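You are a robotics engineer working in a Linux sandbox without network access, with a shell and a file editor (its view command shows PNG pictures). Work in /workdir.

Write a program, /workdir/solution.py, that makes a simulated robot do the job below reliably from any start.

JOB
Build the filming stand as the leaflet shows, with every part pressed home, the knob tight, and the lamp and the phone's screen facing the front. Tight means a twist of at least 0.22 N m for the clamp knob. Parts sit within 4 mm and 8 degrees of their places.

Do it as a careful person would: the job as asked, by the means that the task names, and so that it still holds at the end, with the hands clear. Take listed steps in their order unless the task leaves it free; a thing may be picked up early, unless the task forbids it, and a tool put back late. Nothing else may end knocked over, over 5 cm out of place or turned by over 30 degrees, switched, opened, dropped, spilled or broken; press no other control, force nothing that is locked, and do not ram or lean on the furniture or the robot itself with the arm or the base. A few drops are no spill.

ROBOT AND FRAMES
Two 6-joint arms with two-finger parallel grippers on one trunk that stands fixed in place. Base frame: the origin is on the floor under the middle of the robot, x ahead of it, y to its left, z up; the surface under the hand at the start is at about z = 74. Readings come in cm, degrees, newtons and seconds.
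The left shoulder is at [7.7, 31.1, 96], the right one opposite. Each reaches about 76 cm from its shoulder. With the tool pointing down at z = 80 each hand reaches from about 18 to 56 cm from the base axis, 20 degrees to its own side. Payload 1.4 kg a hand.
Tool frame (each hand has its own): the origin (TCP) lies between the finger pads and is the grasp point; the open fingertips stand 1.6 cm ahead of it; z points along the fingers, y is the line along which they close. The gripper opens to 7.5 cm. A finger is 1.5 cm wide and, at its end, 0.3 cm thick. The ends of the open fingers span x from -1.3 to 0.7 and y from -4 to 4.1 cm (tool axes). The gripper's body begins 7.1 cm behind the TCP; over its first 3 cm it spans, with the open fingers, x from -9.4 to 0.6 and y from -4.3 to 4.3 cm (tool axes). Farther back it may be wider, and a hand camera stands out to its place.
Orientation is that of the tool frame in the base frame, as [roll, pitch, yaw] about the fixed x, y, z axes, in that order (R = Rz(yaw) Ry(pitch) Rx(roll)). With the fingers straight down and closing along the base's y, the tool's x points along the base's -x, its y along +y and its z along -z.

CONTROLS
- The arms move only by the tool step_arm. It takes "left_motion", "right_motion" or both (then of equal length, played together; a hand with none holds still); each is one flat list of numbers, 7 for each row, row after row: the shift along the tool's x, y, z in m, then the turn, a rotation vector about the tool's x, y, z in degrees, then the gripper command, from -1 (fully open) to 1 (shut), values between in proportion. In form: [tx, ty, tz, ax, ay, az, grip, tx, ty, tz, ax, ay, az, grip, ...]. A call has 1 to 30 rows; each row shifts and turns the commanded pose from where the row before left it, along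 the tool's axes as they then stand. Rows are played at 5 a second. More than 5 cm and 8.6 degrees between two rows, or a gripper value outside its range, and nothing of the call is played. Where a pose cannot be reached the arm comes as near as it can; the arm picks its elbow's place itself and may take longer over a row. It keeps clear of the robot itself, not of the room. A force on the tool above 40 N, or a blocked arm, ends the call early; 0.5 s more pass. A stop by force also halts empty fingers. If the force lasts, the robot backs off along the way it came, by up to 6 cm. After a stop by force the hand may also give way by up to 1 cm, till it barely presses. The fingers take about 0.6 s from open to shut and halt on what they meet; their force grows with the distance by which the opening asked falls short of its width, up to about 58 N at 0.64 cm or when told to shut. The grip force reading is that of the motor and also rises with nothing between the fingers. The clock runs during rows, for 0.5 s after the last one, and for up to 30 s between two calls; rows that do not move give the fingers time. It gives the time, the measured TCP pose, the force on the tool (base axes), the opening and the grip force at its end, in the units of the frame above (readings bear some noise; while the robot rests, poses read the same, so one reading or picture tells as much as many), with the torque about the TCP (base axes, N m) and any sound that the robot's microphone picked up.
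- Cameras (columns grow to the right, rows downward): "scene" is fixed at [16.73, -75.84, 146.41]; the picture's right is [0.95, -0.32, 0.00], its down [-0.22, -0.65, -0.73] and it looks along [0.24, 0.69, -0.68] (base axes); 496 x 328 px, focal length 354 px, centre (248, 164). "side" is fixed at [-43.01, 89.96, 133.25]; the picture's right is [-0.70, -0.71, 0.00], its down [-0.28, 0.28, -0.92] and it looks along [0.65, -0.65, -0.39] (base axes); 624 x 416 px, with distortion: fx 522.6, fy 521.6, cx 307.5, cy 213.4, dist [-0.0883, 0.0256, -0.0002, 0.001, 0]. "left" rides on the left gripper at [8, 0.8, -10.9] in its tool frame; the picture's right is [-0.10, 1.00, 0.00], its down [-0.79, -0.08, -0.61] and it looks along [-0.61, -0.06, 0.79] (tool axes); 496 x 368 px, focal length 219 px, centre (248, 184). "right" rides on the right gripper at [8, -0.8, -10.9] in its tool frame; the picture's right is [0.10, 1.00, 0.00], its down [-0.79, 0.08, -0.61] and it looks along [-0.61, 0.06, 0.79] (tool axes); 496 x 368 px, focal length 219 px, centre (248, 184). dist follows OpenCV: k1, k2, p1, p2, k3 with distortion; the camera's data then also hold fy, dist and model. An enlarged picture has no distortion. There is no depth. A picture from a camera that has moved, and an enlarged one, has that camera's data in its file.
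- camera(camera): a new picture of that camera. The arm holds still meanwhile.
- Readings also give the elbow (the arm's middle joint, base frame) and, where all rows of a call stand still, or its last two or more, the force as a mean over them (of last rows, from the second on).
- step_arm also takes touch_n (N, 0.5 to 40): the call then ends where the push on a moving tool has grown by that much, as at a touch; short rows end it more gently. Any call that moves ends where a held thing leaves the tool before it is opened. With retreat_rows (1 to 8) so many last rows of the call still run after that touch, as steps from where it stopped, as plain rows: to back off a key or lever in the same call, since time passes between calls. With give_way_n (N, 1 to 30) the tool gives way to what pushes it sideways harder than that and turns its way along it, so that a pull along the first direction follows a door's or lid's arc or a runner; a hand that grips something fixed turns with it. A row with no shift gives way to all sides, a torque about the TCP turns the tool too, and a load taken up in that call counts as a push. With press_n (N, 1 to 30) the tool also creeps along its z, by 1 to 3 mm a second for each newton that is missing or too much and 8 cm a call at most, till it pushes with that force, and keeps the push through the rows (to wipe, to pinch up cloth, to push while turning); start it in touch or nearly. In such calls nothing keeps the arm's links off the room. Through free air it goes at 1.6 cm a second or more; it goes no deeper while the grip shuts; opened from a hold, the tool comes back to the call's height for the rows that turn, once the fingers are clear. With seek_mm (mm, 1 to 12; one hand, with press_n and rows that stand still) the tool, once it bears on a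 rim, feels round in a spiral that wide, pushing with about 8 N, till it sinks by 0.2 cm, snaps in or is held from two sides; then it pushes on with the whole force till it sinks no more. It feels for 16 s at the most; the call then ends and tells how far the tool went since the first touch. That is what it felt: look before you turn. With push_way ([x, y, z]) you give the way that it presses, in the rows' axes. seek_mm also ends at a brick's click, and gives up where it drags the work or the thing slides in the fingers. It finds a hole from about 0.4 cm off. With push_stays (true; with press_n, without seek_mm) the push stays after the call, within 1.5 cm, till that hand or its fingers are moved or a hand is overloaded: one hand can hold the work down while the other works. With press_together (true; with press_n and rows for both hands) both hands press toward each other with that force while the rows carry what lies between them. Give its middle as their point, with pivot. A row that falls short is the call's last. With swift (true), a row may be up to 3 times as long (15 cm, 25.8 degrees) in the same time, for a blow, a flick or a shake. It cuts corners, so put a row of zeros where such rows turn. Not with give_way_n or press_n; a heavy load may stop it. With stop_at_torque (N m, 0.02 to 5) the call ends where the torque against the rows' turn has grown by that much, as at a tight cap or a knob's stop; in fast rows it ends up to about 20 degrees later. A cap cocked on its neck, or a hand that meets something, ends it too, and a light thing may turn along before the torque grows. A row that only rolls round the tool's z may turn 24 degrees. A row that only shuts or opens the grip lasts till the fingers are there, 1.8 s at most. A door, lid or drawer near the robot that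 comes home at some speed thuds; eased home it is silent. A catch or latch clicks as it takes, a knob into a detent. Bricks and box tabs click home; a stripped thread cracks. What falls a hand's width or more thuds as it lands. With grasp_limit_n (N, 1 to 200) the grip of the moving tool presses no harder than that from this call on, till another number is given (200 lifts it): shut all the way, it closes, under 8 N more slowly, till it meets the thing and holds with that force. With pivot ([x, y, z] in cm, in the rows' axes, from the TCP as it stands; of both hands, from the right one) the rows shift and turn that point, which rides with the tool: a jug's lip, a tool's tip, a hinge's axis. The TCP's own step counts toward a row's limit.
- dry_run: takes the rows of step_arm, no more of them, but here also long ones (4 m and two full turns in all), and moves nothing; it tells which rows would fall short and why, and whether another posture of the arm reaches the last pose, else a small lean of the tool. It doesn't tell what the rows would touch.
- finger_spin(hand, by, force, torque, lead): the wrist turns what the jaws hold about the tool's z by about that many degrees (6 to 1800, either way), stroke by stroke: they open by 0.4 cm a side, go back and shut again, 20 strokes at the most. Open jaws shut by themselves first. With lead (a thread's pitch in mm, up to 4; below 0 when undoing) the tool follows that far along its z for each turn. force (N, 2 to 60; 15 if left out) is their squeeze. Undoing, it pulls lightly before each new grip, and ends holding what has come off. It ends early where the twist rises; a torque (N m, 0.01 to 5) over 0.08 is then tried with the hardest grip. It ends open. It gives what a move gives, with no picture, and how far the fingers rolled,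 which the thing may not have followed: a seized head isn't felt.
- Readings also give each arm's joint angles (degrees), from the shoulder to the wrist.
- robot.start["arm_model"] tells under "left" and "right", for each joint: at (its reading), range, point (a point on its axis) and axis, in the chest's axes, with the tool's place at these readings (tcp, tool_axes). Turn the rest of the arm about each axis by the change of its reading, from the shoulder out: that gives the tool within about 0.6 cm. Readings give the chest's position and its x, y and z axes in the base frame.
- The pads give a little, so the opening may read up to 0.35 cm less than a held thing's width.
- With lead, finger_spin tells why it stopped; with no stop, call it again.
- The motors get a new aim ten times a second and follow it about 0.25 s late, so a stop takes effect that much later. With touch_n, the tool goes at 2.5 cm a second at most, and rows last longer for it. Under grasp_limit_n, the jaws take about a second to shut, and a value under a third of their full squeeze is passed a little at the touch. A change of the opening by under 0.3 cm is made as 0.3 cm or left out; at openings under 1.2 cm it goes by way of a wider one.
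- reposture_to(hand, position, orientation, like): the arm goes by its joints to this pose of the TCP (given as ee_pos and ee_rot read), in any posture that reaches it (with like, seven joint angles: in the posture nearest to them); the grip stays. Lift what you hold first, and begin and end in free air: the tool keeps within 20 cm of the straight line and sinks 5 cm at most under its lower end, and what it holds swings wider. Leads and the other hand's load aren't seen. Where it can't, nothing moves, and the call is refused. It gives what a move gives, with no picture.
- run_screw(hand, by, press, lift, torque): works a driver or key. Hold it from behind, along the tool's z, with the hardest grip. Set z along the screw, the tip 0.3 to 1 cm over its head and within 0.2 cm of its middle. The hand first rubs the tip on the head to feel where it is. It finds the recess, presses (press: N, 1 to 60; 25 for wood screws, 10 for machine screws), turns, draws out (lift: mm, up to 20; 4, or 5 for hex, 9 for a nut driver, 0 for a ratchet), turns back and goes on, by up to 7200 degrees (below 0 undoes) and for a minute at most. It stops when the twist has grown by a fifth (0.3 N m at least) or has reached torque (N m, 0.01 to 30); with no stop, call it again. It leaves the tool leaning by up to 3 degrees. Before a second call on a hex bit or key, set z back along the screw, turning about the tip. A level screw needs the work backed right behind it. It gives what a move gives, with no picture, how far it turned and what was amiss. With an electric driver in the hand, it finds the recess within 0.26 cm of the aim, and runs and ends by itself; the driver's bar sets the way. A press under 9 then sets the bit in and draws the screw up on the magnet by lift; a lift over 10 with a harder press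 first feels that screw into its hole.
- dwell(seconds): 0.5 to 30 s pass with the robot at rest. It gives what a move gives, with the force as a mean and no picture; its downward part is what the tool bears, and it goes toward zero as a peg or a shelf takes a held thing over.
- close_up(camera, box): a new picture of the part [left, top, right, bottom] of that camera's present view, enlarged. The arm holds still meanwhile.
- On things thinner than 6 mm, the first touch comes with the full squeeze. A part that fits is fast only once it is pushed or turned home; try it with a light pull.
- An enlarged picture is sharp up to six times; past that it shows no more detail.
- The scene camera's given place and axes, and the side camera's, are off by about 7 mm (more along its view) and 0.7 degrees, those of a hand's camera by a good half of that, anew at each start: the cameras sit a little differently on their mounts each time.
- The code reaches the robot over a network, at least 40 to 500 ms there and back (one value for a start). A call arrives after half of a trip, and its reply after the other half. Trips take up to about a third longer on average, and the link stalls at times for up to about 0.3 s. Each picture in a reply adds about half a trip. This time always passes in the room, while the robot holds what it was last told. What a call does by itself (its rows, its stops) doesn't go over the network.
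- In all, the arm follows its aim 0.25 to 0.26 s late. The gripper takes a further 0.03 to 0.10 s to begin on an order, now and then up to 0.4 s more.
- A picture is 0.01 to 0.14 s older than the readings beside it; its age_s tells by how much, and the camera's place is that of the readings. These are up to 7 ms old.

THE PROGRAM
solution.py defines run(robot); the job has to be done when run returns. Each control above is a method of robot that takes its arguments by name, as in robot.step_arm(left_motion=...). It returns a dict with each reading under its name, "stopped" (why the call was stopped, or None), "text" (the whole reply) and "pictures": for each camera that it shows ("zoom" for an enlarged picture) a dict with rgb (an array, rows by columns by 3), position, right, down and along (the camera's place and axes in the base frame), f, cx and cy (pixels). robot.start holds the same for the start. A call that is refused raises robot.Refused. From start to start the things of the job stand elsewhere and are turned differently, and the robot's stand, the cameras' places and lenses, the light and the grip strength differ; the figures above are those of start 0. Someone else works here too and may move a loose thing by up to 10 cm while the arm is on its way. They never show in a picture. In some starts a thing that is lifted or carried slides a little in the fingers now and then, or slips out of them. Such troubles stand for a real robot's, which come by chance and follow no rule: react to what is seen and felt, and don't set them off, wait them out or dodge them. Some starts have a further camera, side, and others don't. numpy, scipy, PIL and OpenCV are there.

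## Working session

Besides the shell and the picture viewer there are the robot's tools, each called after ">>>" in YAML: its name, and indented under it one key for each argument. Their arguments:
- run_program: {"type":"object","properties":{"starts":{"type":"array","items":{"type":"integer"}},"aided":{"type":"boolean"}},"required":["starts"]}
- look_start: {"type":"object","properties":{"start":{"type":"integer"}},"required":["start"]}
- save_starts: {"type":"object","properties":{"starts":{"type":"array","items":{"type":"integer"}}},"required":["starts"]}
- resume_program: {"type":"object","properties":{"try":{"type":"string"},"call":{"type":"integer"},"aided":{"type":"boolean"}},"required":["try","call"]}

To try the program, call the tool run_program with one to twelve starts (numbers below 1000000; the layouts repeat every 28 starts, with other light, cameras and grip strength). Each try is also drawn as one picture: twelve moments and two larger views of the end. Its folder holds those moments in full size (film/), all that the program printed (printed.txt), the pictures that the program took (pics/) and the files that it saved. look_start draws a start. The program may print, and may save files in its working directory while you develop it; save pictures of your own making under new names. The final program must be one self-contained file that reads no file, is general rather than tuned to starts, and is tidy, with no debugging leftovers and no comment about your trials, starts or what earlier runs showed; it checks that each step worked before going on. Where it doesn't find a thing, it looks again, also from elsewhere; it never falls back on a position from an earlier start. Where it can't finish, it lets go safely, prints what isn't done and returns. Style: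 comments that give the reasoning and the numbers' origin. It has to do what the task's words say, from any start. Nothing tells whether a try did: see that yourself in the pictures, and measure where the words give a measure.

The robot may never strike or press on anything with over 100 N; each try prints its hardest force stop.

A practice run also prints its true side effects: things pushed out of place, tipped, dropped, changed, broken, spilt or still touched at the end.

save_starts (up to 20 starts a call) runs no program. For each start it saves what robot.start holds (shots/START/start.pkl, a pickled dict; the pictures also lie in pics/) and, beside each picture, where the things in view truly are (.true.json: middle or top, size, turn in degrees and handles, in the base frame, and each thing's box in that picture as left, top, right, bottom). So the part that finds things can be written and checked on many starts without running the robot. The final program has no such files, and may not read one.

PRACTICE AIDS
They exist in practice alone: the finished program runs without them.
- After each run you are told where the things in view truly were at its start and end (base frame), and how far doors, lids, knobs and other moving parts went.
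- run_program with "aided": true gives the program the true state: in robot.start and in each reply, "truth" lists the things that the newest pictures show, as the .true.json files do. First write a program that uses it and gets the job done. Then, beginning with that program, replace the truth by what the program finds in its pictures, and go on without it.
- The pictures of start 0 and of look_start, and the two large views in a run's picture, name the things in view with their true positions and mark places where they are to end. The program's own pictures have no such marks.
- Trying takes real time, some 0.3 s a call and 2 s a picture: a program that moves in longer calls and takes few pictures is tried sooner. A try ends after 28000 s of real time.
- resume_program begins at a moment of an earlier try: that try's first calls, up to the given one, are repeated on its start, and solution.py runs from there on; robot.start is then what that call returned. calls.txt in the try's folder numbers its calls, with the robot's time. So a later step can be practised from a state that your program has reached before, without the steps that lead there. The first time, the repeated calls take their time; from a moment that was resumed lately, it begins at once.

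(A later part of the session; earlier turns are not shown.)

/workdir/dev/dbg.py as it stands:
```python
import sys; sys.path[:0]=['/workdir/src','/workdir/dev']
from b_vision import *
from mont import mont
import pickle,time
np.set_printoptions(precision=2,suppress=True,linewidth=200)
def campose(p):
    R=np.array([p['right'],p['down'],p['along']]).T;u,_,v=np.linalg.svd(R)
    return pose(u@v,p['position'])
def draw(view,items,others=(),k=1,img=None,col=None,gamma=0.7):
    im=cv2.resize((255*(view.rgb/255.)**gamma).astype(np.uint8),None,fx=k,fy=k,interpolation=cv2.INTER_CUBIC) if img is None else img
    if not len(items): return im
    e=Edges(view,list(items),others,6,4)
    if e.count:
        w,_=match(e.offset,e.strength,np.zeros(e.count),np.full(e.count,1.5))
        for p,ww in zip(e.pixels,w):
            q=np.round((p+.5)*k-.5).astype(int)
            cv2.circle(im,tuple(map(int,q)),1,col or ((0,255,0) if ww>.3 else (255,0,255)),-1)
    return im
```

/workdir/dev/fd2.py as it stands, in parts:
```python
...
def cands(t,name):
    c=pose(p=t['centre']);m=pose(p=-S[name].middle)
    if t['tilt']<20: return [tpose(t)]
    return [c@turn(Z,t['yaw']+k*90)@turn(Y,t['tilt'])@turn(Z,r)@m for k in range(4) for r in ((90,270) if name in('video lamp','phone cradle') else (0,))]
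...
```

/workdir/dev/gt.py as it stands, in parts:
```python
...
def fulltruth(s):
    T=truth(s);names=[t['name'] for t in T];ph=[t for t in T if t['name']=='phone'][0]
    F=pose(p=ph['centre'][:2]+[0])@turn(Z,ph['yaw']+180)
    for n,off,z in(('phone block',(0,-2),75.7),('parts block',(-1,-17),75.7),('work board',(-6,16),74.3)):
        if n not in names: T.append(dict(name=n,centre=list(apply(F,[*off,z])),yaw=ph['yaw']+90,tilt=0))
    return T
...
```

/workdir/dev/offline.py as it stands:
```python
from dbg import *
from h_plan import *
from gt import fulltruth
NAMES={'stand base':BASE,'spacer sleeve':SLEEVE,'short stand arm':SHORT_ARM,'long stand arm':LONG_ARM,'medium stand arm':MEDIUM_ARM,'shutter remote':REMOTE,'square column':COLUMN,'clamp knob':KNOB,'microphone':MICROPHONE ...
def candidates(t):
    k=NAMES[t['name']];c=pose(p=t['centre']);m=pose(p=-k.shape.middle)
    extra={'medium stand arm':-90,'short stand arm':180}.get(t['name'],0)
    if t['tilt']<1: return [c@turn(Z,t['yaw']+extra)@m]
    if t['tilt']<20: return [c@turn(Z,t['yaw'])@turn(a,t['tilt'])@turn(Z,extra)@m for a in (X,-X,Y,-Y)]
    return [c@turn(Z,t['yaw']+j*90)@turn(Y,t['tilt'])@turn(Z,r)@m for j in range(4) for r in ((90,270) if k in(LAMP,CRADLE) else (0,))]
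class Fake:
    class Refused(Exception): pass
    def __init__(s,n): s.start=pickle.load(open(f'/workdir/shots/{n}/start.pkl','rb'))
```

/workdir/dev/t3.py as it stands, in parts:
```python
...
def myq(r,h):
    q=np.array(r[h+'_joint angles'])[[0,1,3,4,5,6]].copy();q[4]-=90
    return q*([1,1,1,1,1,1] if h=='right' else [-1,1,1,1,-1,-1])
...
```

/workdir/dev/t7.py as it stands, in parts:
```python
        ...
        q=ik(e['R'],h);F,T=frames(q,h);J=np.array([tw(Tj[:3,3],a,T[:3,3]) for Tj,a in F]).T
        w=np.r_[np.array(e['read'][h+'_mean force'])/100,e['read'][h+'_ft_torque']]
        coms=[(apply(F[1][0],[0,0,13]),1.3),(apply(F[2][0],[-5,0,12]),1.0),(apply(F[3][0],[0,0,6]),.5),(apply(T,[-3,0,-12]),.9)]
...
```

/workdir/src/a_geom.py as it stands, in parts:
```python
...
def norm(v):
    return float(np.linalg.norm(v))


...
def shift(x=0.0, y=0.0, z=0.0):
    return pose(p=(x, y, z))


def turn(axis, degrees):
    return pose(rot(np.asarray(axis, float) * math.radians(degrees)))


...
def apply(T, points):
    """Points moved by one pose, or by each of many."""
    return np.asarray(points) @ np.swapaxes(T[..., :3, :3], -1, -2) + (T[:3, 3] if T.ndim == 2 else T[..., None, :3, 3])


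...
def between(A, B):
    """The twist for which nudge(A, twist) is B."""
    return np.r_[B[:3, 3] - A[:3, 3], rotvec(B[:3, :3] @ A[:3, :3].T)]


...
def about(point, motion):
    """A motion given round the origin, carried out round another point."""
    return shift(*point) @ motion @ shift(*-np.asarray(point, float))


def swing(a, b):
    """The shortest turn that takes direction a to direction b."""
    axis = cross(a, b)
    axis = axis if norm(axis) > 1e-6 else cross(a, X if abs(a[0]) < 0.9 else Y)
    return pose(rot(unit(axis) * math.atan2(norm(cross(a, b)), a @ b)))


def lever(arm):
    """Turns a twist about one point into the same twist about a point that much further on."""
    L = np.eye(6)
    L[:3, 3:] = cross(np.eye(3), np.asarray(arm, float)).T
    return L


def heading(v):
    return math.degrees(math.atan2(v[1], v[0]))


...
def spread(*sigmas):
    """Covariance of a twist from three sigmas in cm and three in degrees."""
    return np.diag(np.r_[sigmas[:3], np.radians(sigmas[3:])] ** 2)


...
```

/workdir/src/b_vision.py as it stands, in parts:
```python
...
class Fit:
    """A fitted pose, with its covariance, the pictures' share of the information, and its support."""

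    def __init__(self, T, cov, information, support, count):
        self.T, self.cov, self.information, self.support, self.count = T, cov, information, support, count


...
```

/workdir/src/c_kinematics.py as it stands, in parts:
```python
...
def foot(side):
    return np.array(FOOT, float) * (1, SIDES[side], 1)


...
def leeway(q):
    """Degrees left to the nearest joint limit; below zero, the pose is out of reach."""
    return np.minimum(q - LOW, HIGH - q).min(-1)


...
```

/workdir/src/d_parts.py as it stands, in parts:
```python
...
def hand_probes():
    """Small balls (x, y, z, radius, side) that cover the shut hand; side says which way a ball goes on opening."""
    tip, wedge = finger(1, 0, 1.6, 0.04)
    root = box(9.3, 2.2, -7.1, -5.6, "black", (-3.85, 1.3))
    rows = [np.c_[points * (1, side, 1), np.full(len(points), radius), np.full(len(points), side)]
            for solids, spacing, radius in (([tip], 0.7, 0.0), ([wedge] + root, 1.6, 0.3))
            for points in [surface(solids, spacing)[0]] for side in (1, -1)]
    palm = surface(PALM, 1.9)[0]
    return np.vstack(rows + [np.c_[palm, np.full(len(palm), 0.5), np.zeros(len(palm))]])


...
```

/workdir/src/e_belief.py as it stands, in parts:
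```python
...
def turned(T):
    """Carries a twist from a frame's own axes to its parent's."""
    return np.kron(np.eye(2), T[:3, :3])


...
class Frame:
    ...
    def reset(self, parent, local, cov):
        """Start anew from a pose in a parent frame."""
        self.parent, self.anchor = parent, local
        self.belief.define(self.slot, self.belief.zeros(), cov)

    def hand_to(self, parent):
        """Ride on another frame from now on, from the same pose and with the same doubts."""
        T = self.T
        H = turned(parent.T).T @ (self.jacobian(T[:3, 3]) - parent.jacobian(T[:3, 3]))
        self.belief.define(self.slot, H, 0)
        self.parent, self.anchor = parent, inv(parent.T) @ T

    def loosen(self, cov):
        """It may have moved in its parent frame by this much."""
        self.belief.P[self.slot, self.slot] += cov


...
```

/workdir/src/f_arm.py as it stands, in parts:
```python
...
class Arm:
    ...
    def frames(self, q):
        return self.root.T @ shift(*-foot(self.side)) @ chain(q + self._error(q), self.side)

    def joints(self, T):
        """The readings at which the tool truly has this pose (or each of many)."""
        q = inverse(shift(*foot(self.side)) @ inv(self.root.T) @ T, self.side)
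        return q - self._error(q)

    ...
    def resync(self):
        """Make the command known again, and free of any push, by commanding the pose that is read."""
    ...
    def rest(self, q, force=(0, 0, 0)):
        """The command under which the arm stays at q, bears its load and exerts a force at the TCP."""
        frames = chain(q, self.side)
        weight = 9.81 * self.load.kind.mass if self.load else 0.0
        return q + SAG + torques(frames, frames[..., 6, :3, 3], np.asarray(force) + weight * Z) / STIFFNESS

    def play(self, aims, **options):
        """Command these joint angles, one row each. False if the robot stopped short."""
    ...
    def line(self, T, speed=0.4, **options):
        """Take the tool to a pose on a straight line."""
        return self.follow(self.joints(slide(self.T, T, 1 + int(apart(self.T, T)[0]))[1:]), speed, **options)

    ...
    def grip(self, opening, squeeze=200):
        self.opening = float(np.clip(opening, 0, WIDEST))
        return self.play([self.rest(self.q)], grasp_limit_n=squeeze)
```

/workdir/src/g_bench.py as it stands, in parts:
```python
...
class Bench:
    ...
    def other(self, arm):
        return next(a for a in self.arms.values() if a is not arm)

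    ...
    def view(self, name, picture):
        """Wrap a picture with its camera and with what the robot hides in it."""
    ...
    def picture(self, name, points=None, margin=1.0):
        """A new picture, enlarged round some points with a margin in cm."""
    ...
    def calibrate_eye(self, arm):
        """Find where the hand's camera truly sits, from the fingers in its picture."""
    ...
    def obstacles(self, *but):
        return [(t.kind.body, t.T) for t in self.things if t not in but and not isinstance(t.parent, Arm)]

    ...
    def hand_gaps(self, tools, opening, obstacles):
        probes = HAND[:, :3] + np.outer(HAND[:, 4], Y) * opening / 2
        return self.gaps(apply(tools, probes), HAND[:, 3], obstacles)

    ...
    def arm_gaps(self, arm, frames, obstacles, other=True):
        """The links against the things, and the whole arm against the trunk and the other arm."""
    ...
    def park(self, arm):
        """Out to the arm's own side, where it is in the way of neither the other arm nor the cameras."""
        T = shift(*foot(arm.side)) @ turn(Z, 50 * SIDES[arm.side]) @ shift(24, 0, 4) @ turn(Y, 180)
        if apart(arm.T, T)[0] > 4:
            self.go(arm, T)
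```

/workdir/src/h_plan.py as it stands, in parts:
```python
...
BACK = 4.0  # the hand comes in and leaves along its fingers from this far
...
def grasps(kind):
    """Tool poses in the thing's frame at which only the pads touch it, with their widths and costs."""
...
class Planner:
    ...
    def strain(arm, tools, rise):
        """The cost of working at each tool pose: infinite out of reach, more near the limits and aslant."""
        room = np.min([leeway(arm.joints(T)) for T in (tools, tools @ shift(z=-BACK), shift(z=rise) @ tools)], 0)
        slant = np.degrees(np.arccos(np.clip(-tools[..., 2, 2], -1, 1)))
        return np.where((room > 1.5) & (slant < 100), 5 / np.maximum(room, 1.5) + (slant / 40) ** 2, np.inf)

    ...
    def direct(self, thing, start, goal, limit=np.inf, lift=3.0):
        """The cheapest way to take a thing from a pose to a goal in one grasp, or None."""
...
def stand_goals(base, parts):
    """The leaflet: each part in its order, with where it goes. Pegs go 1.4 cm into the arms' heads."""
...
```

```bash
cd /workdir; cat > dev/harness.py <<'E'
from offline import *
import traceback
LOG=open('log.txt','w')
def log(*a): print(*a,file=LOG,flush=True)
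DEG=np.array([1,1,1,57.3,57.3,57.3])
class Proxy:
    def __init__(s,r): s._r=r;s.start=r.start;s.Refused=r.Refused;s.n=0;s.last=r.start;s.truth=r.start.get('truth');s.verbose=False
    def __getattr__(s,name):
        f=getattr(s._r,name)
        def call(**k):
            s.n+=1
            try: r=f(**k)
            except s.Refused as e: log('  REFUSED',name,str(e)[:300]);raise
            if r.get('truth'): s.truth=r['truth']
            if 't' in r: s.last=r
            known=('t','stopped','text','pictures','truth','chest position','chest axes')
            extra={a:b for a,b in r.items() if a not in known and not any(a.endswith(e) for e in('_ee_pos','_ee_rot','_ft_force','_ft_torque','_width','_gripper_force','_joint angles','_elbow','_mean force'))}
            if r.get('stopped') or extra or s.verbose: log(f'  [{s.n} t={r.get("t")}]',name,{a:b for a,b in k.items() if 'motion' not in a},'stopped:',r.get('stopped'),extra)
            return r
        return call
def from_truth(bench,n):
    T=fulltruth(n%28);things={}
    for t in T:
        k=NAMES[t['name']];C=candidates(t)
        th=bench.add(k,C[0],spread(.1,.1,.05,.5,.5,1));th.cands=C;th.truthname=t['name']
    return bench.things
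def disambiguate(bench,th,view):
    if len(th.cands)==1: return
    view.camera=view.eye.T
    others=[(t.kind.shape,t.T) for t in bench.things if t is not th and t.kind is not WORK_BOARD]
    F=[fit([view],[(th.kind.shape,np.eye(4))],C,spread(.5,.5,.3,2,2,3),others) for C in th.cands]
    i=int(np.argmax([f.support for f in F]));log('  cands',th.name,[round(f.support,2) for f in F])
    th.reset(bench.room,th.cands[i],spread(.1,.1,.1,1,1,2))
    if F[i].support>.4: th.cands=[th.cands[i]]
def truth_of(robot,th):
    c=[t for t in robot.truth or [] if NAMES.get(t['name']) is th.kind]
    if not c: return None
    t=min(c,key=lambda t:norm(t['centre']-th.middle))
    return f"true {t['centre']} yaw {t['yaw']} tilt {t['tilt']} est-true {th.middle-t['centre']}"
COUNT=[0]
def patch():
    obs=Bench.observe
    def observe(self,view,thing,*a,**k):
        T0=thing.T;f=obs(self,view,thing,*a,**k)
        if not hasattr(view,'img'): view.img=None;COUNT[0]+=1;view.no=COUNT[0]
        view.camera=view.eye.T
        view.img=draw(view,[(thing.kind.shape,thing.T if f.support>=.35 else f.T)],[(t.kind.shape,t.T) for t in self.things if t is not thing and t.kind is not WORK_BOARD],img=view.img)
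        cv2.imwrite(f'o{view.no:03d}.jpg',view.img[...,::-1])
        log(f'  o{view.no} [{self.robot.n}] {thing.name} sup {f.support:.2f} n {f.count} d {between(T0,f.T)*DEG}',truth_of(self.robot,thing) or '')
        return f
    Bench.observe=observe
    st=Arm.settle
    def settle(self,T,point,allowed,*a,**k):
        e0=lever(point-self.T[:3,3])@between(self.T,T);n=self.robot.n;r=st(self,T,point,allowed,*a,**k)
        log(f'  settle {self.robot.n-n} calls: {e0*DEG} -> {lever(point-self.T[:3,3])@between(self.T,T)*DEG}');return r
    Arm.settle=settle
E
cat > dev/exp.py <<'E'
from harness import *
def corners(th): return apply(th.T,th.kind.shape.corners)
def look(b,arm,*things,points=None,margin=1.0):
    v=b.picture(arm.side,np.vstack([corners(t) for t in things]) if points is None else points,margin)
    for t in things:
        if len(getattr(t,'cands',[0]))>1: disambiguate(b,t,v)
    return [b.observe(v,t) for t in things]
def start(robot,n):
    robot=Proxy(robot);patch();b=Bench(robot);from_truth(b,n)
    for a in b.arms.values():
        f=b.calibrate_eye(a);log('eye',a.side,round(f.support,2),b.belief.x[a.eye.slot]*DEG)
    for a in b.arms.values(): b.park(a)
    return robot,b
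def get(b,kind): return [t for t in b.things if t.kind is kind]
def view_pose(b,arm,p,far=22):
    d=p-foot(arm.side);best=None
    for tilt in (0,10,20,30,40):
        T=shift(*p)@turn(Z,heading(d))@turn(Y,180-tilt);cam=arm.mount
        T=T@shift(*-apply(cam,[0,-2,far]))
        if leeway(arm.joints(T))>3: return T
def pick(b,th,plan,lift=3):
    arm=plan.arm;b.park(b.other(arm));arm.opening=plan.opening
    log('PICK',th.name,arm.side,'cost',round(plan.cost,2),'grasp',plan.grasp[:3,3],plan.grasp[:3,2],'short',plan.short,'q',arm.joints(th.T@plan.grasp),'t',b.robot.last['t'])
    b.go(arm,th.T@plan.grasp@shift(z=-BACK))
    look(b,arm,th)
    T=th.T@plan.grasp;R=turned(T)
    arm.line(T@shift(z=-2));arm.settle(T@shift(z=-2),T[:3,3],R@spread(.2,.15,.4,2,2,2)@R.T)
    arm.line(T,.3);arm.settle(T,T[:3,3],R@spread(.15,.12,.12,2,2,2)@R.T)
    arm.grip(0,th.kind.squeeze);log('  width',arm.width,'want',plan.width,'force',arm.reply[arm.side+'_gripper_force'])
    th.hand_to(arm);L=th.local
    want=inv(plan.grasp);axis=L[:3,:3]@want[1,:3];mid=apply(L,apply(plan.grasp,[0,0,PAD]))
    th.reset(arm,shift(y=-mid[1])@about(mid,swing(axis,Y))@L,spread(.15,.05,.15,1,2,1));arm.load=th
    f0=arm.reply[arm.side+'_ft_force']
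    arm.line(shift(z=lift)@arm.T,.3);log('  lifted',arm.T[:3,3]-T[:3,3],f0,arm.reply[arm.side+'_ft_force'])
    look(b,arm,th);log('  in hand',between(want,th.local)*DEG)
def hover(b,th,plan,goal,targets,mouth,gap=.4):
    """mouth: height above the seat at which it meets its mate"""
    arm=plan.arm
    def tool(z): return shift(z=z)@goal.T@plan.symmetry@inv(th.local)
    log('PLACE',th.name,'q',arm.joints(tool(0)),'t',b.robot.last['t'])
    b.go(arm,tool(mouth+2.5))
    v=b.picture(arm.side)
    for t in targets: b.observe(v,t)
    arm.line(tool(mouth+1.0))
    p=(shift(z=mouth)@goal.T)[:3,3]
    look(b,arm,th,*targets,points=p+np.array([[0,0,2.5],[0,0,-1.5]]),margin=2.5)
    arm.line(tool(mouth+gap),.2)
    arm.settle(tool(mouth+gap),p,spread(.05,.05,.2,1,1,1))
    look(b,arm,th,*targets,points=p+np.array([[0,0,2.5],[0,0,-1.5]]),margin=2.5)
    arm.settle(tool(mouth+gap),p,spread(.05,.05,.2,1,1,1))
    return tool
def state(b,th,goal,plan,tag):
    arm=plan.arm
    log(' ',tag,'off',between(goal.T@plan.symmetry,th.T)*DEG,'F',arm.reply[arm.side+'_ft_force'],'lag',None if arm.aim is None else arm.aim-arm.q,'t',b.robot.last['t'])
def seek(arm,press,mm=None,n=3):
    k={'seek_mm':mm} if mm else {}
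    arm.play([arm.rest(arm.q)]*n,press_n=press,push_way=(-arm.T[2,:3]).tolist(),**k)
def release(b,th,plan,parent):
    arm=plan.arm;th.hand_to(parent);arm.load=None
    arm.grip(plan.width+1.0);th.loosen(spread(.1,.1,.1,1,1,1))
    arm.line(arm.T@shift(z=-BACK));look(b,arm,th)
E
cat > solution.py <<'E'
import sys; sys.path[:0]=['/workdir/src','/workdir/dev']
from exp import *
import os
def run(robot):
  try:
    robot,b=start(robot,int(os.getcwd().split('start')[-1]));pl=Planner(b)
    base,remote,col=get(b,BASE)[0],get(b,REMOTE)[0],get(b,COLUMN)[0]
    goals=stand_goals(base,{'column':col})
    for arm in b.arms.values():
        for th in (base,col):
            T=view_pose(b,arm,th.middle,26)
            if T is not None: b.go(arm,T);look(b,arm,th)
        log(arm.side,'offsets',b.belief.x[arm.offsets],b.belief.x[arm.root.slot]*DEG);b.park(arm)
    for th,g,mouth in((remote,goals['remote'],.6),(col,goals['column'],2.2)):
        t=time.time();plan=pl.direct(th,th.T,g);log('plan',time.time()-t)
        pick(b,th,plan);tool=hover(b,th,plan,g,[base],mouth);arm=plan.arm
        state(b,th,g,plan,'hover')
        arm.line(tool(0),.1);state(b,th,g,plan,'down');look(b,arm,th,base,points=corners(th))
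        state(b,th,g,plan,'seen')
        seek(arm,20,5);state(b,th,g,plan,'seek');look(b,arm,th,base,points=corners(th))
        arm.resync();state(b,th,g,plan,'resync')
        release(b,th,plan,base);state(b,th,g,plan,'released')
  except Exception: log(traceback.format_exc())
E
```

```text
(no output)
```

>>> run_program:
  starts: [7]
  aided: true

```text
start 7: the program crashed; ended at 0 s after 0 calls; force stops 0; side effects: none; picture: runs/012_start7/film.png
truly, at the start (base frame, cm): stand base middle [35.5, 3.3, 76.3], turned -88.0 degrees; spacer sleeve middle [31.8, 41.6, 75.5], turned 15.0 degrees; short stand arm middle [54.9, 30.7, 75.4], turned 179.0 degrees; spacer sleeve middle [22.4, 3.0, 75.5], turned 106.0 degrees; long stand arm middle [42.9, 26.0, 75.6], turned -119.0 degrees; spacer sleeve middle [20.2, 40.6, 75.5], turned 51.0 degrees; medium stand arm middle [23.7, 12.1, 75.6], turned 14.0 degrees; phone middle [42.0, -12.5, 78.6], turned -178.0 degrees; shutter remote middle [20.1, -30.5, 75.4], turned -45.0 degrees; square column middle [50.2, -3.6, 75.9], turned -73.0 degrees; clamp knob middle [28.9, -13.2, 75.6], turned -134.0 degrees; microphone middle [50.1, -36.4, 75.7], turned 175.0 degrees; foam windscreen middle [32.8, -47.6, 75.5], turned 96.0 degrees; video lamp middle [43.9, -40.4, 75.4], turned 179.0 degrees; phone cradle middle [19.7, -8.8, 75.5], turned 79.0 degrees; phone block middle [42.1, -14.5, 75.7], turned -88.0 degrees
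truly, at the end (base frame, cm): stand base middle [35.5, 3.3, 76.3], turned -88.0 degrees; spacer sleeve middle [31.8, 41.6, 75.5], turned 15.0 degrees; short stand arm middle [54.9, 30.7, 75.4], turned 179.0 degrees; spacer sleeve middle [22.4, 3.0, 75.5], turned 106.0 degrees; long stand arm middle [42.9, 26.0, 75.6], turned -119.0 degrees; spacer sleeve middle [20.2, 40.6, 75.5], turned 51.0 degrees; medium stand arm middle [23.7, 12.1, 75.6], turned 14.0 degrees; phone middle [42.0, -12.5, 78.6], turned -178.0 degrees; shutter remote middle [20.1, -30.5, 75.4], turned -45.0 degrees; square column middle [50.2, -3.6, 75.9], turned -73.0 degrees; clamp knob middle [28.9, -13.2, 75.6], turned -134.0 degrees; microphone middle [50.1, -36.4, 75.7], turned 175.0 degrees; foam windscreen middle [32.8, -47.6, 75.5], turned 96.0 degrees; video lamp middle [43.9, -40.4, 75.4], turned 179.0 degrees; phone cradle middle [19.7, -8.8, 75.5], turned 79.0 degrees; phone block middle [42.1, -14.5, 75.7], turned -88.0 degrees
Traceback (most recent call last):
  File "solution.py", line 2, in <module>
    from exp import *
  File "/workdir/dev/exp.py", line 1, in <module>
    from harness import *
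  File "/workdir/dev/harness.py", line 1, in <module>
    from offline import *
  File "/workdir/dev/offline.py", line 3, in <module>
    from gt import fulltruth
  File "/workdir/dev/gt.py", line 3, in <module>
    from tl import truth
ModuleNotFoundError: No module named 'tl'
```

>>> run_program:
  starts: [7]
  aided: true

```text
start 7: the program ran to its end; ended at 36 s after 16 calls; force stops 0; side effects: none; picture: runs/013_start7/film.png
truly, at the start (base frame, cm): stand base middle [35.5, 3.3, 76.3], turned -88.0 degrees; spacer sleeve middle [31.8, 41.6, 75.5], turned 15.0 degrees; short stand arm middle [54.9, 30.7, 75.4], turned 179.0 degrees; spacer sleeve middle [22.4, 3.0, 75.5], turned 106.0 degrees; long stand arm middle [42.9, 26.0, 75.6], turned -119.0 degrees; spacer sleeve middle [20.2, 40.6, 75.5], turned 51.0 degrees; medium stand arm middle [23.7, 12.1, 75.6], turned 14.0 degrees; phone middle [42.0, -12.5, 78.6], turned -178.0 degrees; shutter remote middle [20.1, -30.5, 75.4], turned -45.0 degrees; square column middle [50.2, -3.6, 75.9], turned -73.0 degrees; clamp knob middle [28.9, -13.2, 75.6], turned -134.0 degrees; microphone middle [50.1, -36.4, 75.7], turned 175.0 degrees; foam windscreen middle [32.8, -47.6, 75.5], turned 96.0 degrees; video lamp middle [43.9, -40.4, 75.4], turned 179.0 degrees; phone cradle middle [19.7, -8.8, 75.5], turned 79.0 degrees; phone block middle [42.1, -14.5, 75.7], turned -88.0 degrees
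truly, at the end (base frame, cm): stand base middle [35.5, 3.3, 76.3], turned -88.0 degrees; spacer sleeve middle [31.8, 41.6, 75.5], turned 15.0 degrees; short stand arm middle [54.9, 30.7, 75.4], turned 179.0 degrees; spacer sleeve middle [22.4, 3.0, 75.5], turned 106.0 degrees; long stand arm middle [42.9, 26.0, 75.6], turned -119.0 degrees; spacer sleeve middle [20.2, 40.6, 75.5], turned 51.0 degrees; medium stand arm middle [23.7, 12.1, 75.6], turned 14.0 degrees; phone middle [42.0, -12.5, 78.6], turned -178.0 degrees; shutter remote middle [20.1, -30.5, 75.4], turned -45.0 degrees; square column middle [50.2, -3.6, 75.9], turned -73.0 degrees; clamp knob middle [28.9, -13.2, 75.6], turned -134.0 degrees; microphone middle [50.1, -36.4, 75.7], turned 175.0 degrees; foam windscreen middle [32.8, -47.6, 75.5], turned 96.0 degrees; video lamp middle [43.9, -40.4, 75.4], turned 179.0 degrees; phone cradle middle [19.7, -8.8, 75.5], turned 79.0 degrees; parts block middle [41.6, -29.6, 75.7], turned -88.0 degrees
```

```bash
cd /workdir; cat $(ls -d runs/* | tail -1)/log.txt | cut -c1-330
```

```text
  [1 t=None] close_up {'camera': 'left', 'box': [143, 111, 356, 270]} stopped: None {'2.31 times; it has an f, cx and cy of its own': ''}
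eye left 0.86 [ 0.39  0.09  0.58 -0.21 -0.38 -0.14]
  [2 t=None] close_up {'camera': 'right', 'box': [140, 109, 353, 267]} stopped: None {'2.33 times; it has an f, cx and cy of its own': ''}
eye right 0.74 [ 0.32  0.37 -0.    0.21 -0.05  0.14]
  [4 t=4.3] step_arm {} stopped: None {"left joints allow a turn about the tool's z of": [120.0, -120.0]}
  [6 t=9.3] step_arm {} stopped: None {"right joints allow a turn about the tool's z of": [120.0, -120.0]}
  [7 t=13.9] step_arm {} stopped: None {"left joints allow a turn about the tool's z of": [120.0, -120.0]}
  [8 t=None] close_up {'camera': 'left', 'box': [114, 36, 392, 243]} stopped: None {'1.78 times; it has an f, cx and cy of its own': ''}
  o1 [8] base sup 0.73 n 722 d [ 0.52 -0.63  0.11 -0.24 -2.09  0.02] true [35.5, 3.3, 76.3] yaw -88.0 tilt 0 est-true [-0.01 -0.02 -0.  ]
  [9 t=16.9] step_arm {} stopped: None {"left joints allow a turn about the tool's z of": [120.0, -120.0]}
  [10 t=None] close_up {'camera': 'left', 'box': [182, 101, 337, 216]} stopped: None {'3.20 times; it has an f, cx and cy of its own': ''}
  cands column [0.7, 0.09, 0.39, 0.08]
  o2 [10] column sup 0.70 n 313 d [-0.19 -0.11 -0.09  0.01  0.27  1.07] true [50.2, -3.6, 75.9] yaw -73.0 tilt 93 est-true [ 0.04  0.   -0.02]
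left offsets [ 0.25 -0.03  0.08  1.55  0.63  0.7 ] [ 0.49  0.11  0.01 -0.07  0.17  0.02]
  [11 t=22.4] step_arm {} stopped: None {"left joints allow a turn about the tool's z of": [120.0, -120.0]}
  [12 t=27.4] step_arm {} stopped: None {"right joints allow a turn about the tool's z of": [120.0, -120.0]}
  [13 t=None] close_up {'camera': 'right', 'box': [95, 33, 374, 240]} stopped: None {'1.78 times; it has an f, cx and cy of its own': ''}
  o3 [13] base sup 0.67 n 762 d [-0.23  0.63 -0.16  0.41  0.75  1.47] true [35.5, 3.3, 76.3] yaw -88.0 tilt 0 est-true [0.03 0.02 0.  ]
  [14 t=30.4] step_arm {} stopped: None {"right joints allow a turn about the tool's z of": [120.0, -120.0]}
  [15 t=None] close_up {'camera': 'right', 'box': [170, 116, 317, 225]} stopped: None {'3.37 times; it has an f, cx and cy of its own': ''}
  o4 [15] column sup 0.70 n 296 d [-0.13 -0.33 -0.09  0.1  -0.33 -0.19] true [50.2, -3.6, 75.9] yaw -73.0 tilt 93 est-true [ 0.01 -0.03 -0.04]
right offsets [ 0.09 -0.11  0.29  0.35  0.3   1.52] [ 0.22 -0.16 -0.05 -0.02 -0.5   0.01]
  [16 t=35.5] step_arm {} stopped: None {"right joints allow a turn about the tool's z of": [120.0, -120.0]}
plan 0.18737339973449707
Traceback (most recent call last):
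  File "solution.py", line 16, in run
    pick(b,th,plan);tool=hover(b,th,plan,g,[base],mouth);arm=plan.arm
    ~~~~^^^^^^^^^^^
  File "/workdir/dev/exp.py", line 22, in pick
    arm=plan.arm;b.park(b.other(arm));arm.opening=plan.opening
        ^^^^^^^^
AttributeError: 'NoneType' object has no attribute 'arm'
```

```bash
cd /workdir; sed -i "s/'_elbow','_mean force'))/'_elbow','_mean force',\"z of\",'of its own'))/" dev/harness.py; cat >> dev/offline.py <<'E'
def scene(n):
    b=Bench(Fake(n))
    for t in fulltruth(n):
        k=NAMES[t['name']];th=b.add(k,candidates(t)[0],spread(.1,.1,.05,.5,.5,1));th.t=t
    return b
def get(b,kind): return [t for t in b.things if t.kind is kind]
E
cat > /tmp/a.py <<'E'
from offline import *
b=scene(7);pl=Planner(b);th=get(b,REMOTE)[0];G,W,C=grasps(REMOTE);arm=b.arms['right']
tools=th.T@G;Q=arm.joints(tools)
for i in np.argsort(-leeway(Q))[:10]:
    print(Q[i],tools[i,:3,2],pl.strain(arm,tools[i],3),b.hand_gaps(tools[i:i+1],W[i]+1.2,b.obstacles(th)),b.arm_gaps(arm,arm.frames(Q[i:i+1]),b.obstacles(th),False))
st=Fake(7).start
for h in('left','right'): print([j['range'] for j in st['arm_model'][h]['joints']] if 'joints' in st['arm_model'][h] else st['arm_model'][h])
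for s in range(28):
    print(s,[(t['name'],t['centre'][:2]) for t in fulltruth(s) if min(norm(np.array(t['centre'][:2])-[6,30]),norm(np.array(t['centre'][:2])-[6,-30]))<20 or t['centre'][0]<20 or min(norm(np.array(t['centre'][:2])-[6,30]),norm(np.array(t['centre'][:2])-[6,-30]))>62])
E
./py /tmp/a.py | cut -c1-260
```

```text
[ 21.42  41.29 127.45  46.46  14.17 -19.1 ] [-0.43 -0.43 -0.79] 1.0366446099603592 [-0.47] [2.05]
[-23.46  41.77 126.31  47.51 -12.99  17.39] [-0.43  0.43 -0.79] 1.0414920140460024 [-0.07] [3.97]
[-22.13  34.54 132.7   40.8  -11.28  20.07] [-0.35  0.35 -0.87] 0.697798617312616 [0.05] [3.2]
[ 19.95  34.05 133.74  39.85  12.3  -22.04] [-0.35 -0.35 -0.87] 0.700400811421765 [0.05] [3.13]
[ 22.54  48.54 121.11  53.22  15.75 -16.29] [-0.5  -0.5  -0.71] 1.4631004317394478 [-0.6] [1.18]
[-24.47  49.   119.91  54.33 -14.42  14.83] [-0.5   0.5  -0.71] 1.471526423579554 [-0.6] [2.41]
[-20.41  27.33 139.03  34.27  -9.24  22.92] [-0.27  0.27 -0.92] 0.4778400178235837 [0.06] [1.74]
[ 18.06  26.84 139.96  33.45  10.07 -25.16] [-0.27 -0.27 -0.92] 0.48285700251303887 [0.06] [1.74]
[ 23.37  55.77 114.76  60.1   17.07 -13.57] [-0.56 -0.56 -0.61] 1.989887451969722 [-1.59] [-0.87]
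[ 83.12  75.24 138.12  33.53  49.55 -18.26] [ 0.68 -0.68 -0.26] 3.8461251067824893 [-5.96] [-9.07]
{'at': [-27.99, 5.68, 0.0, 102.47, 72.15, 90.48, -27.6], 'range': [[-148.0, 173.0], [-88.0, 118.0], [0.0, 0.0], [2.0, 175.0], [-88.0, 88.0], [2.0, 178.0], [-118.0, 118.0]], 'point': [[6.0, 30.0, -4.09], [7.77, 30.94, 0.0], [7.77, 30.94, 0.0], [10.07, 32.16, 26
{'at': [28.03, 10.32, 0.0, 96.82, 72.75, 89.24, 27.63], 'range': [[-148.0, 173.0], [-88.0, 118.0], [0.0, 0.0], [2.0, 175.0], [-88.0, 88.0], [2.0, 178.0], [-118.0, 118.0]], 'point': [[6.0, -30.0, -4.09], [7.76, -29.06, 0.0], [7.76, -29.06, 0.0], [11.94, -26.83,
0 []
1 []
2 []
3 [('long stand arm', [67.6, 16.5]), ('microphone', [63.2, -5.1])]
4 []
5 []
6 []
7 [('spacer sleeve', [20.2, 40.6]), ('shutter remote', [20.1, -30.5]), ('phone cradle', [19.7, -8.8])]
8 [('microphone', [63.4, -2.7])]
9 [('microphone', [64.0, -1.1]), ('phone cradle', [69.0, -18.0])]
10 []
11 [('clamp knob', [22.9, -27.7])]
12 []
13 []
14 []
15 []
16 []
17 [('foam windscreen', [71.5, -6.8])]
18 []
19 [('shutter remote', [21.4, -37.0]), ('foam windscreen', [21.3, -29.6])]
20 []
21 [('short stand arm', [66.3, 9.3]), ('square column', [68.4, 0.6])]
22 []
23 [('square column', [63.6, -5.2])]
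24 []
25 []
26 []
27 [('short stand arm', [65.8, -4.4])]
```

```bash
cd /workdir; sed -i 's/tip, wedge = finger(1, 0, 1.6, 0.04)/tip, wedge = finger(1, 0, 1.35, 0.04)/' src/d_parts.py; python3 - <<'E'
s=open('solution.py').read()
s=s.replace("""    for th,g,mouth in""","""    for arm in b.arms.values():
      for op in (6.0,2.0):
        arm.opening=op;T=base.T@shift(-5,0,1.2)@turn(Z,90)@turn(Y,180)
        b.go(arm,shift(z=3)@T);look(b,arm,base);arm.line(shift(z=0)@T,.1);q=arm.q
        arm.play([arm.rest(q,(0,0,-4))]*3);look(b,arm,base)
        log('TOUCH',arm.side,op,arm.width,(inv(base.T)@arm.T)[:3,3]-[0,0,1.2],arm.T[:3,2],b.belief.x[arm.eye.slot][:3]);arm.line(shift(z=3)@T)
      b.park(arm)
    for th,g,mouth in""")
open('solution.py','w').write(s)
E
cat > lg <<'E'
#!/bin/bash
cd /workdir; d=$(ls -d runs/* | grep "${2:-start}" | tail -1); echo $d; grep -v "${3:-zzzz}" $d/log.txt | tail -n ${1:-80} | cut -c1-${4:-260}
E
chmod +x lg
```

```text
(no output)
```

>>> run_program:
  starts: [7]
  aided: true

```text
start 7: the program ran to its end; ended at 80 s after 42 calls; force stops 0; side effects: none; picture: runs/014_start7/film.png
truly, at the start (base frame, cm): stand base middle [35.5, 3.3, 76.3], turned -88.0 degrees; spacer sleeve middle [31.8, 41.6, 75.5], turned 15.0 degrees; short stand arm middle [54.9, 30.7, 75.4], turned 179.0 degrees; spacer sleeve middle [22.4, 3.0, 75.5], turned 106.0 degrees; long stand arm middle [42.9, 26.0, 75.6], turned -119.0 degrees; spacer sleeve middle [20.2, 40.6, 75.5], turned 51.0 degrees; medium stand arm middle [23.7, 12.1, 75.6], turned 14.0 degrees; phone middle [42.0, -12.5, 78.6], turned -178.0 degrees; shutter remote middle [20.1, -30.5, 75.4], turned -45.0 degrees; square column middle [50.2, -3.6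, 75.9], turned -73.0 degrees; clamp knob middle [28.9, -13.2, 75.6], turned -134.0 degrees; microphone middle [50.1, -36.4, 75.7], turned 175.0 degrees; foam windscreen middle [32.8, -47.6, 75.5], turned 96.0 degrees; video lamp middle [43.9, -40.4, 75.4], turned 179.0 degrees; phone cradle middle [19.7, -8.8, 75.5], turned 79.0 degrees; phone block middle [42.1, -14.5, 75.7], turned -88.0 degrees
truly, at the end (base frame, cm): stand base middle [35.6, 3.3, 76.3], turned -88.0 degrees; spacer sleeve middle [31.8, 41.6, 75.5], turned 15.0 degrees; short stand arm middle [54.9, 30.7, 75.4], turned 179.0 degrees; spacer sleeve middle [22.4, 3.0, 75.5], turned 106.0 degrees; long stand arm middle [42.9, 25.9, 75.6], turned -119.0 degrees; spacer sleeve middle [20.2, 40.6, 75.5], turned 51.0 degrees; medium stand arm middle [23.7, 12.1, 75.6], turned 14.0 degrees; phone middle [42.0, -12.5, 78.6], turned -178.0 degrees; shutter remote middle [20.1, -30.5, 75.4], turned -45.0 degrees; square column middle [50.2, -3.6, 75.9], turned -73.0 degrees; clamp knob middle [28.9, -13.2, 75.6], turned -134.0 degrees; microphone middle [50.1, -36.4, 75.7], turned 175.0 degrees; foam windscreen middle [32.8, -47.6, 75.5], turned 96.0 degrees; video lamp middle [43.9, -40.4, 75.4], turned 179.0 degrees; phone cradle middle [19.7, -8.8, 75.5], turned 79.0 degrees; parts block middle [41.6, -29.6, 75.7], turned -88.0 degrees
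```

```bash
cd /workdir; ./lg 90 start zzz 400 | tail -n +11
```

```text
  o5 [18] base sup 0.78 n 417 d [-0.21 -0.08 -0.1   0.37 -0.2  -0.04] true [35.5, 3.3, 76.3] yaw -88.0 tilt 0 est-true [0.02 0.03 0.01]
  o6 [21] base sup 0.79 n 339 d [-0.18 -0.1  -0.06  0.04 -0.02 -0.16] true [35.5, 3.3, 76.3] yaw -88.0 tilt 0 est-true [0.03 0.02 0.01]
TOUCH left 6.0 5.98 [-5.58 -0.02  1.51] [-0.02  0.01 -1.  ] [0.36 0.1  0.57]
  o7 [24] base sup 0.75 n 450 d [ 0.1   0.08  0.13  0.02 -0.1   0.19] true [35.5, 3.3, 76.3] yaw -88.0 tilt 0 est-true [0.03 0.02 0.01]
  o8 [27] base sup 0.76 n 410 d [-0.02  0.06 -0.08  0.09  0.04  0.06] true [35.5, 3.3, 76.3] yaw -88.0 tilt 0 est-true [0.03 0.02 0.01]
TOUCH left 2.0 2.01 [-5.13 -0.25  1.49] [-0.02  0.01 -1.  ] [0.35 0.1  0.56]
  o9 [31] base sup 0.72 n 431 d [ 0.12 -0.12  0.05  0.13  0.4  -0.48] true [35.5, 3.3, 76.3] yaw -88.0 tilt 0 est-true [0.02 0.02 0.01]
  o10 [34] base sup 0.72 n 424 d [-0.06 -0.   -0.07 -0.05  0.1   0.03] true [35.6, 3.3, 76.3] yaw -88.0 tilt 0 est-true [-0.08  0.01  0.01]
TOUCH right 6.0 5.98 [-4.98 -0.45  3.15] [-0.01 -0.   -1.  ] [0.34 0.36 0.01]
  o11 [37] base sup 0.71 n 466 d [-0.1   0.13  0.05  0.15 -0.01  0.12] true [35.6, 3.3, 76.3] yaw -88.0 tilt 0 est-true [-0.07  0.02  0.01]
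  o12 [40] base sup 0.73 n 399 d [-0.06  0.04 -0.02 -0.04  0.02  0.11] true [35.6, 3.3, 76.3] yaw -88.0 tilt 0 est-true [-0.07  0.02  0.01]
TOUCH right 2.0 2.01 [-5.09 -0.06  1.55] [-0.01  0.01 -1.  ] [0.34 0.36 0.01]
plan 0.18374037742614746
Traceback (most recent call last):
  File "solution.py", line 23, in run
    pick(b,th,plan);tool=hover(b,th,plan,g,[base],mouth);arm=plan.arm
    ~~~~^^^^^^^^^^^
  File "/workdir/dev/exp.py", line 22, in pick
    arm=plan.arm;b.park(b.other(arm));arm.opening=plan.opening
        ^^^^^^^^
AttributeError: 'NoneType' object has no attribute 'arm'
```

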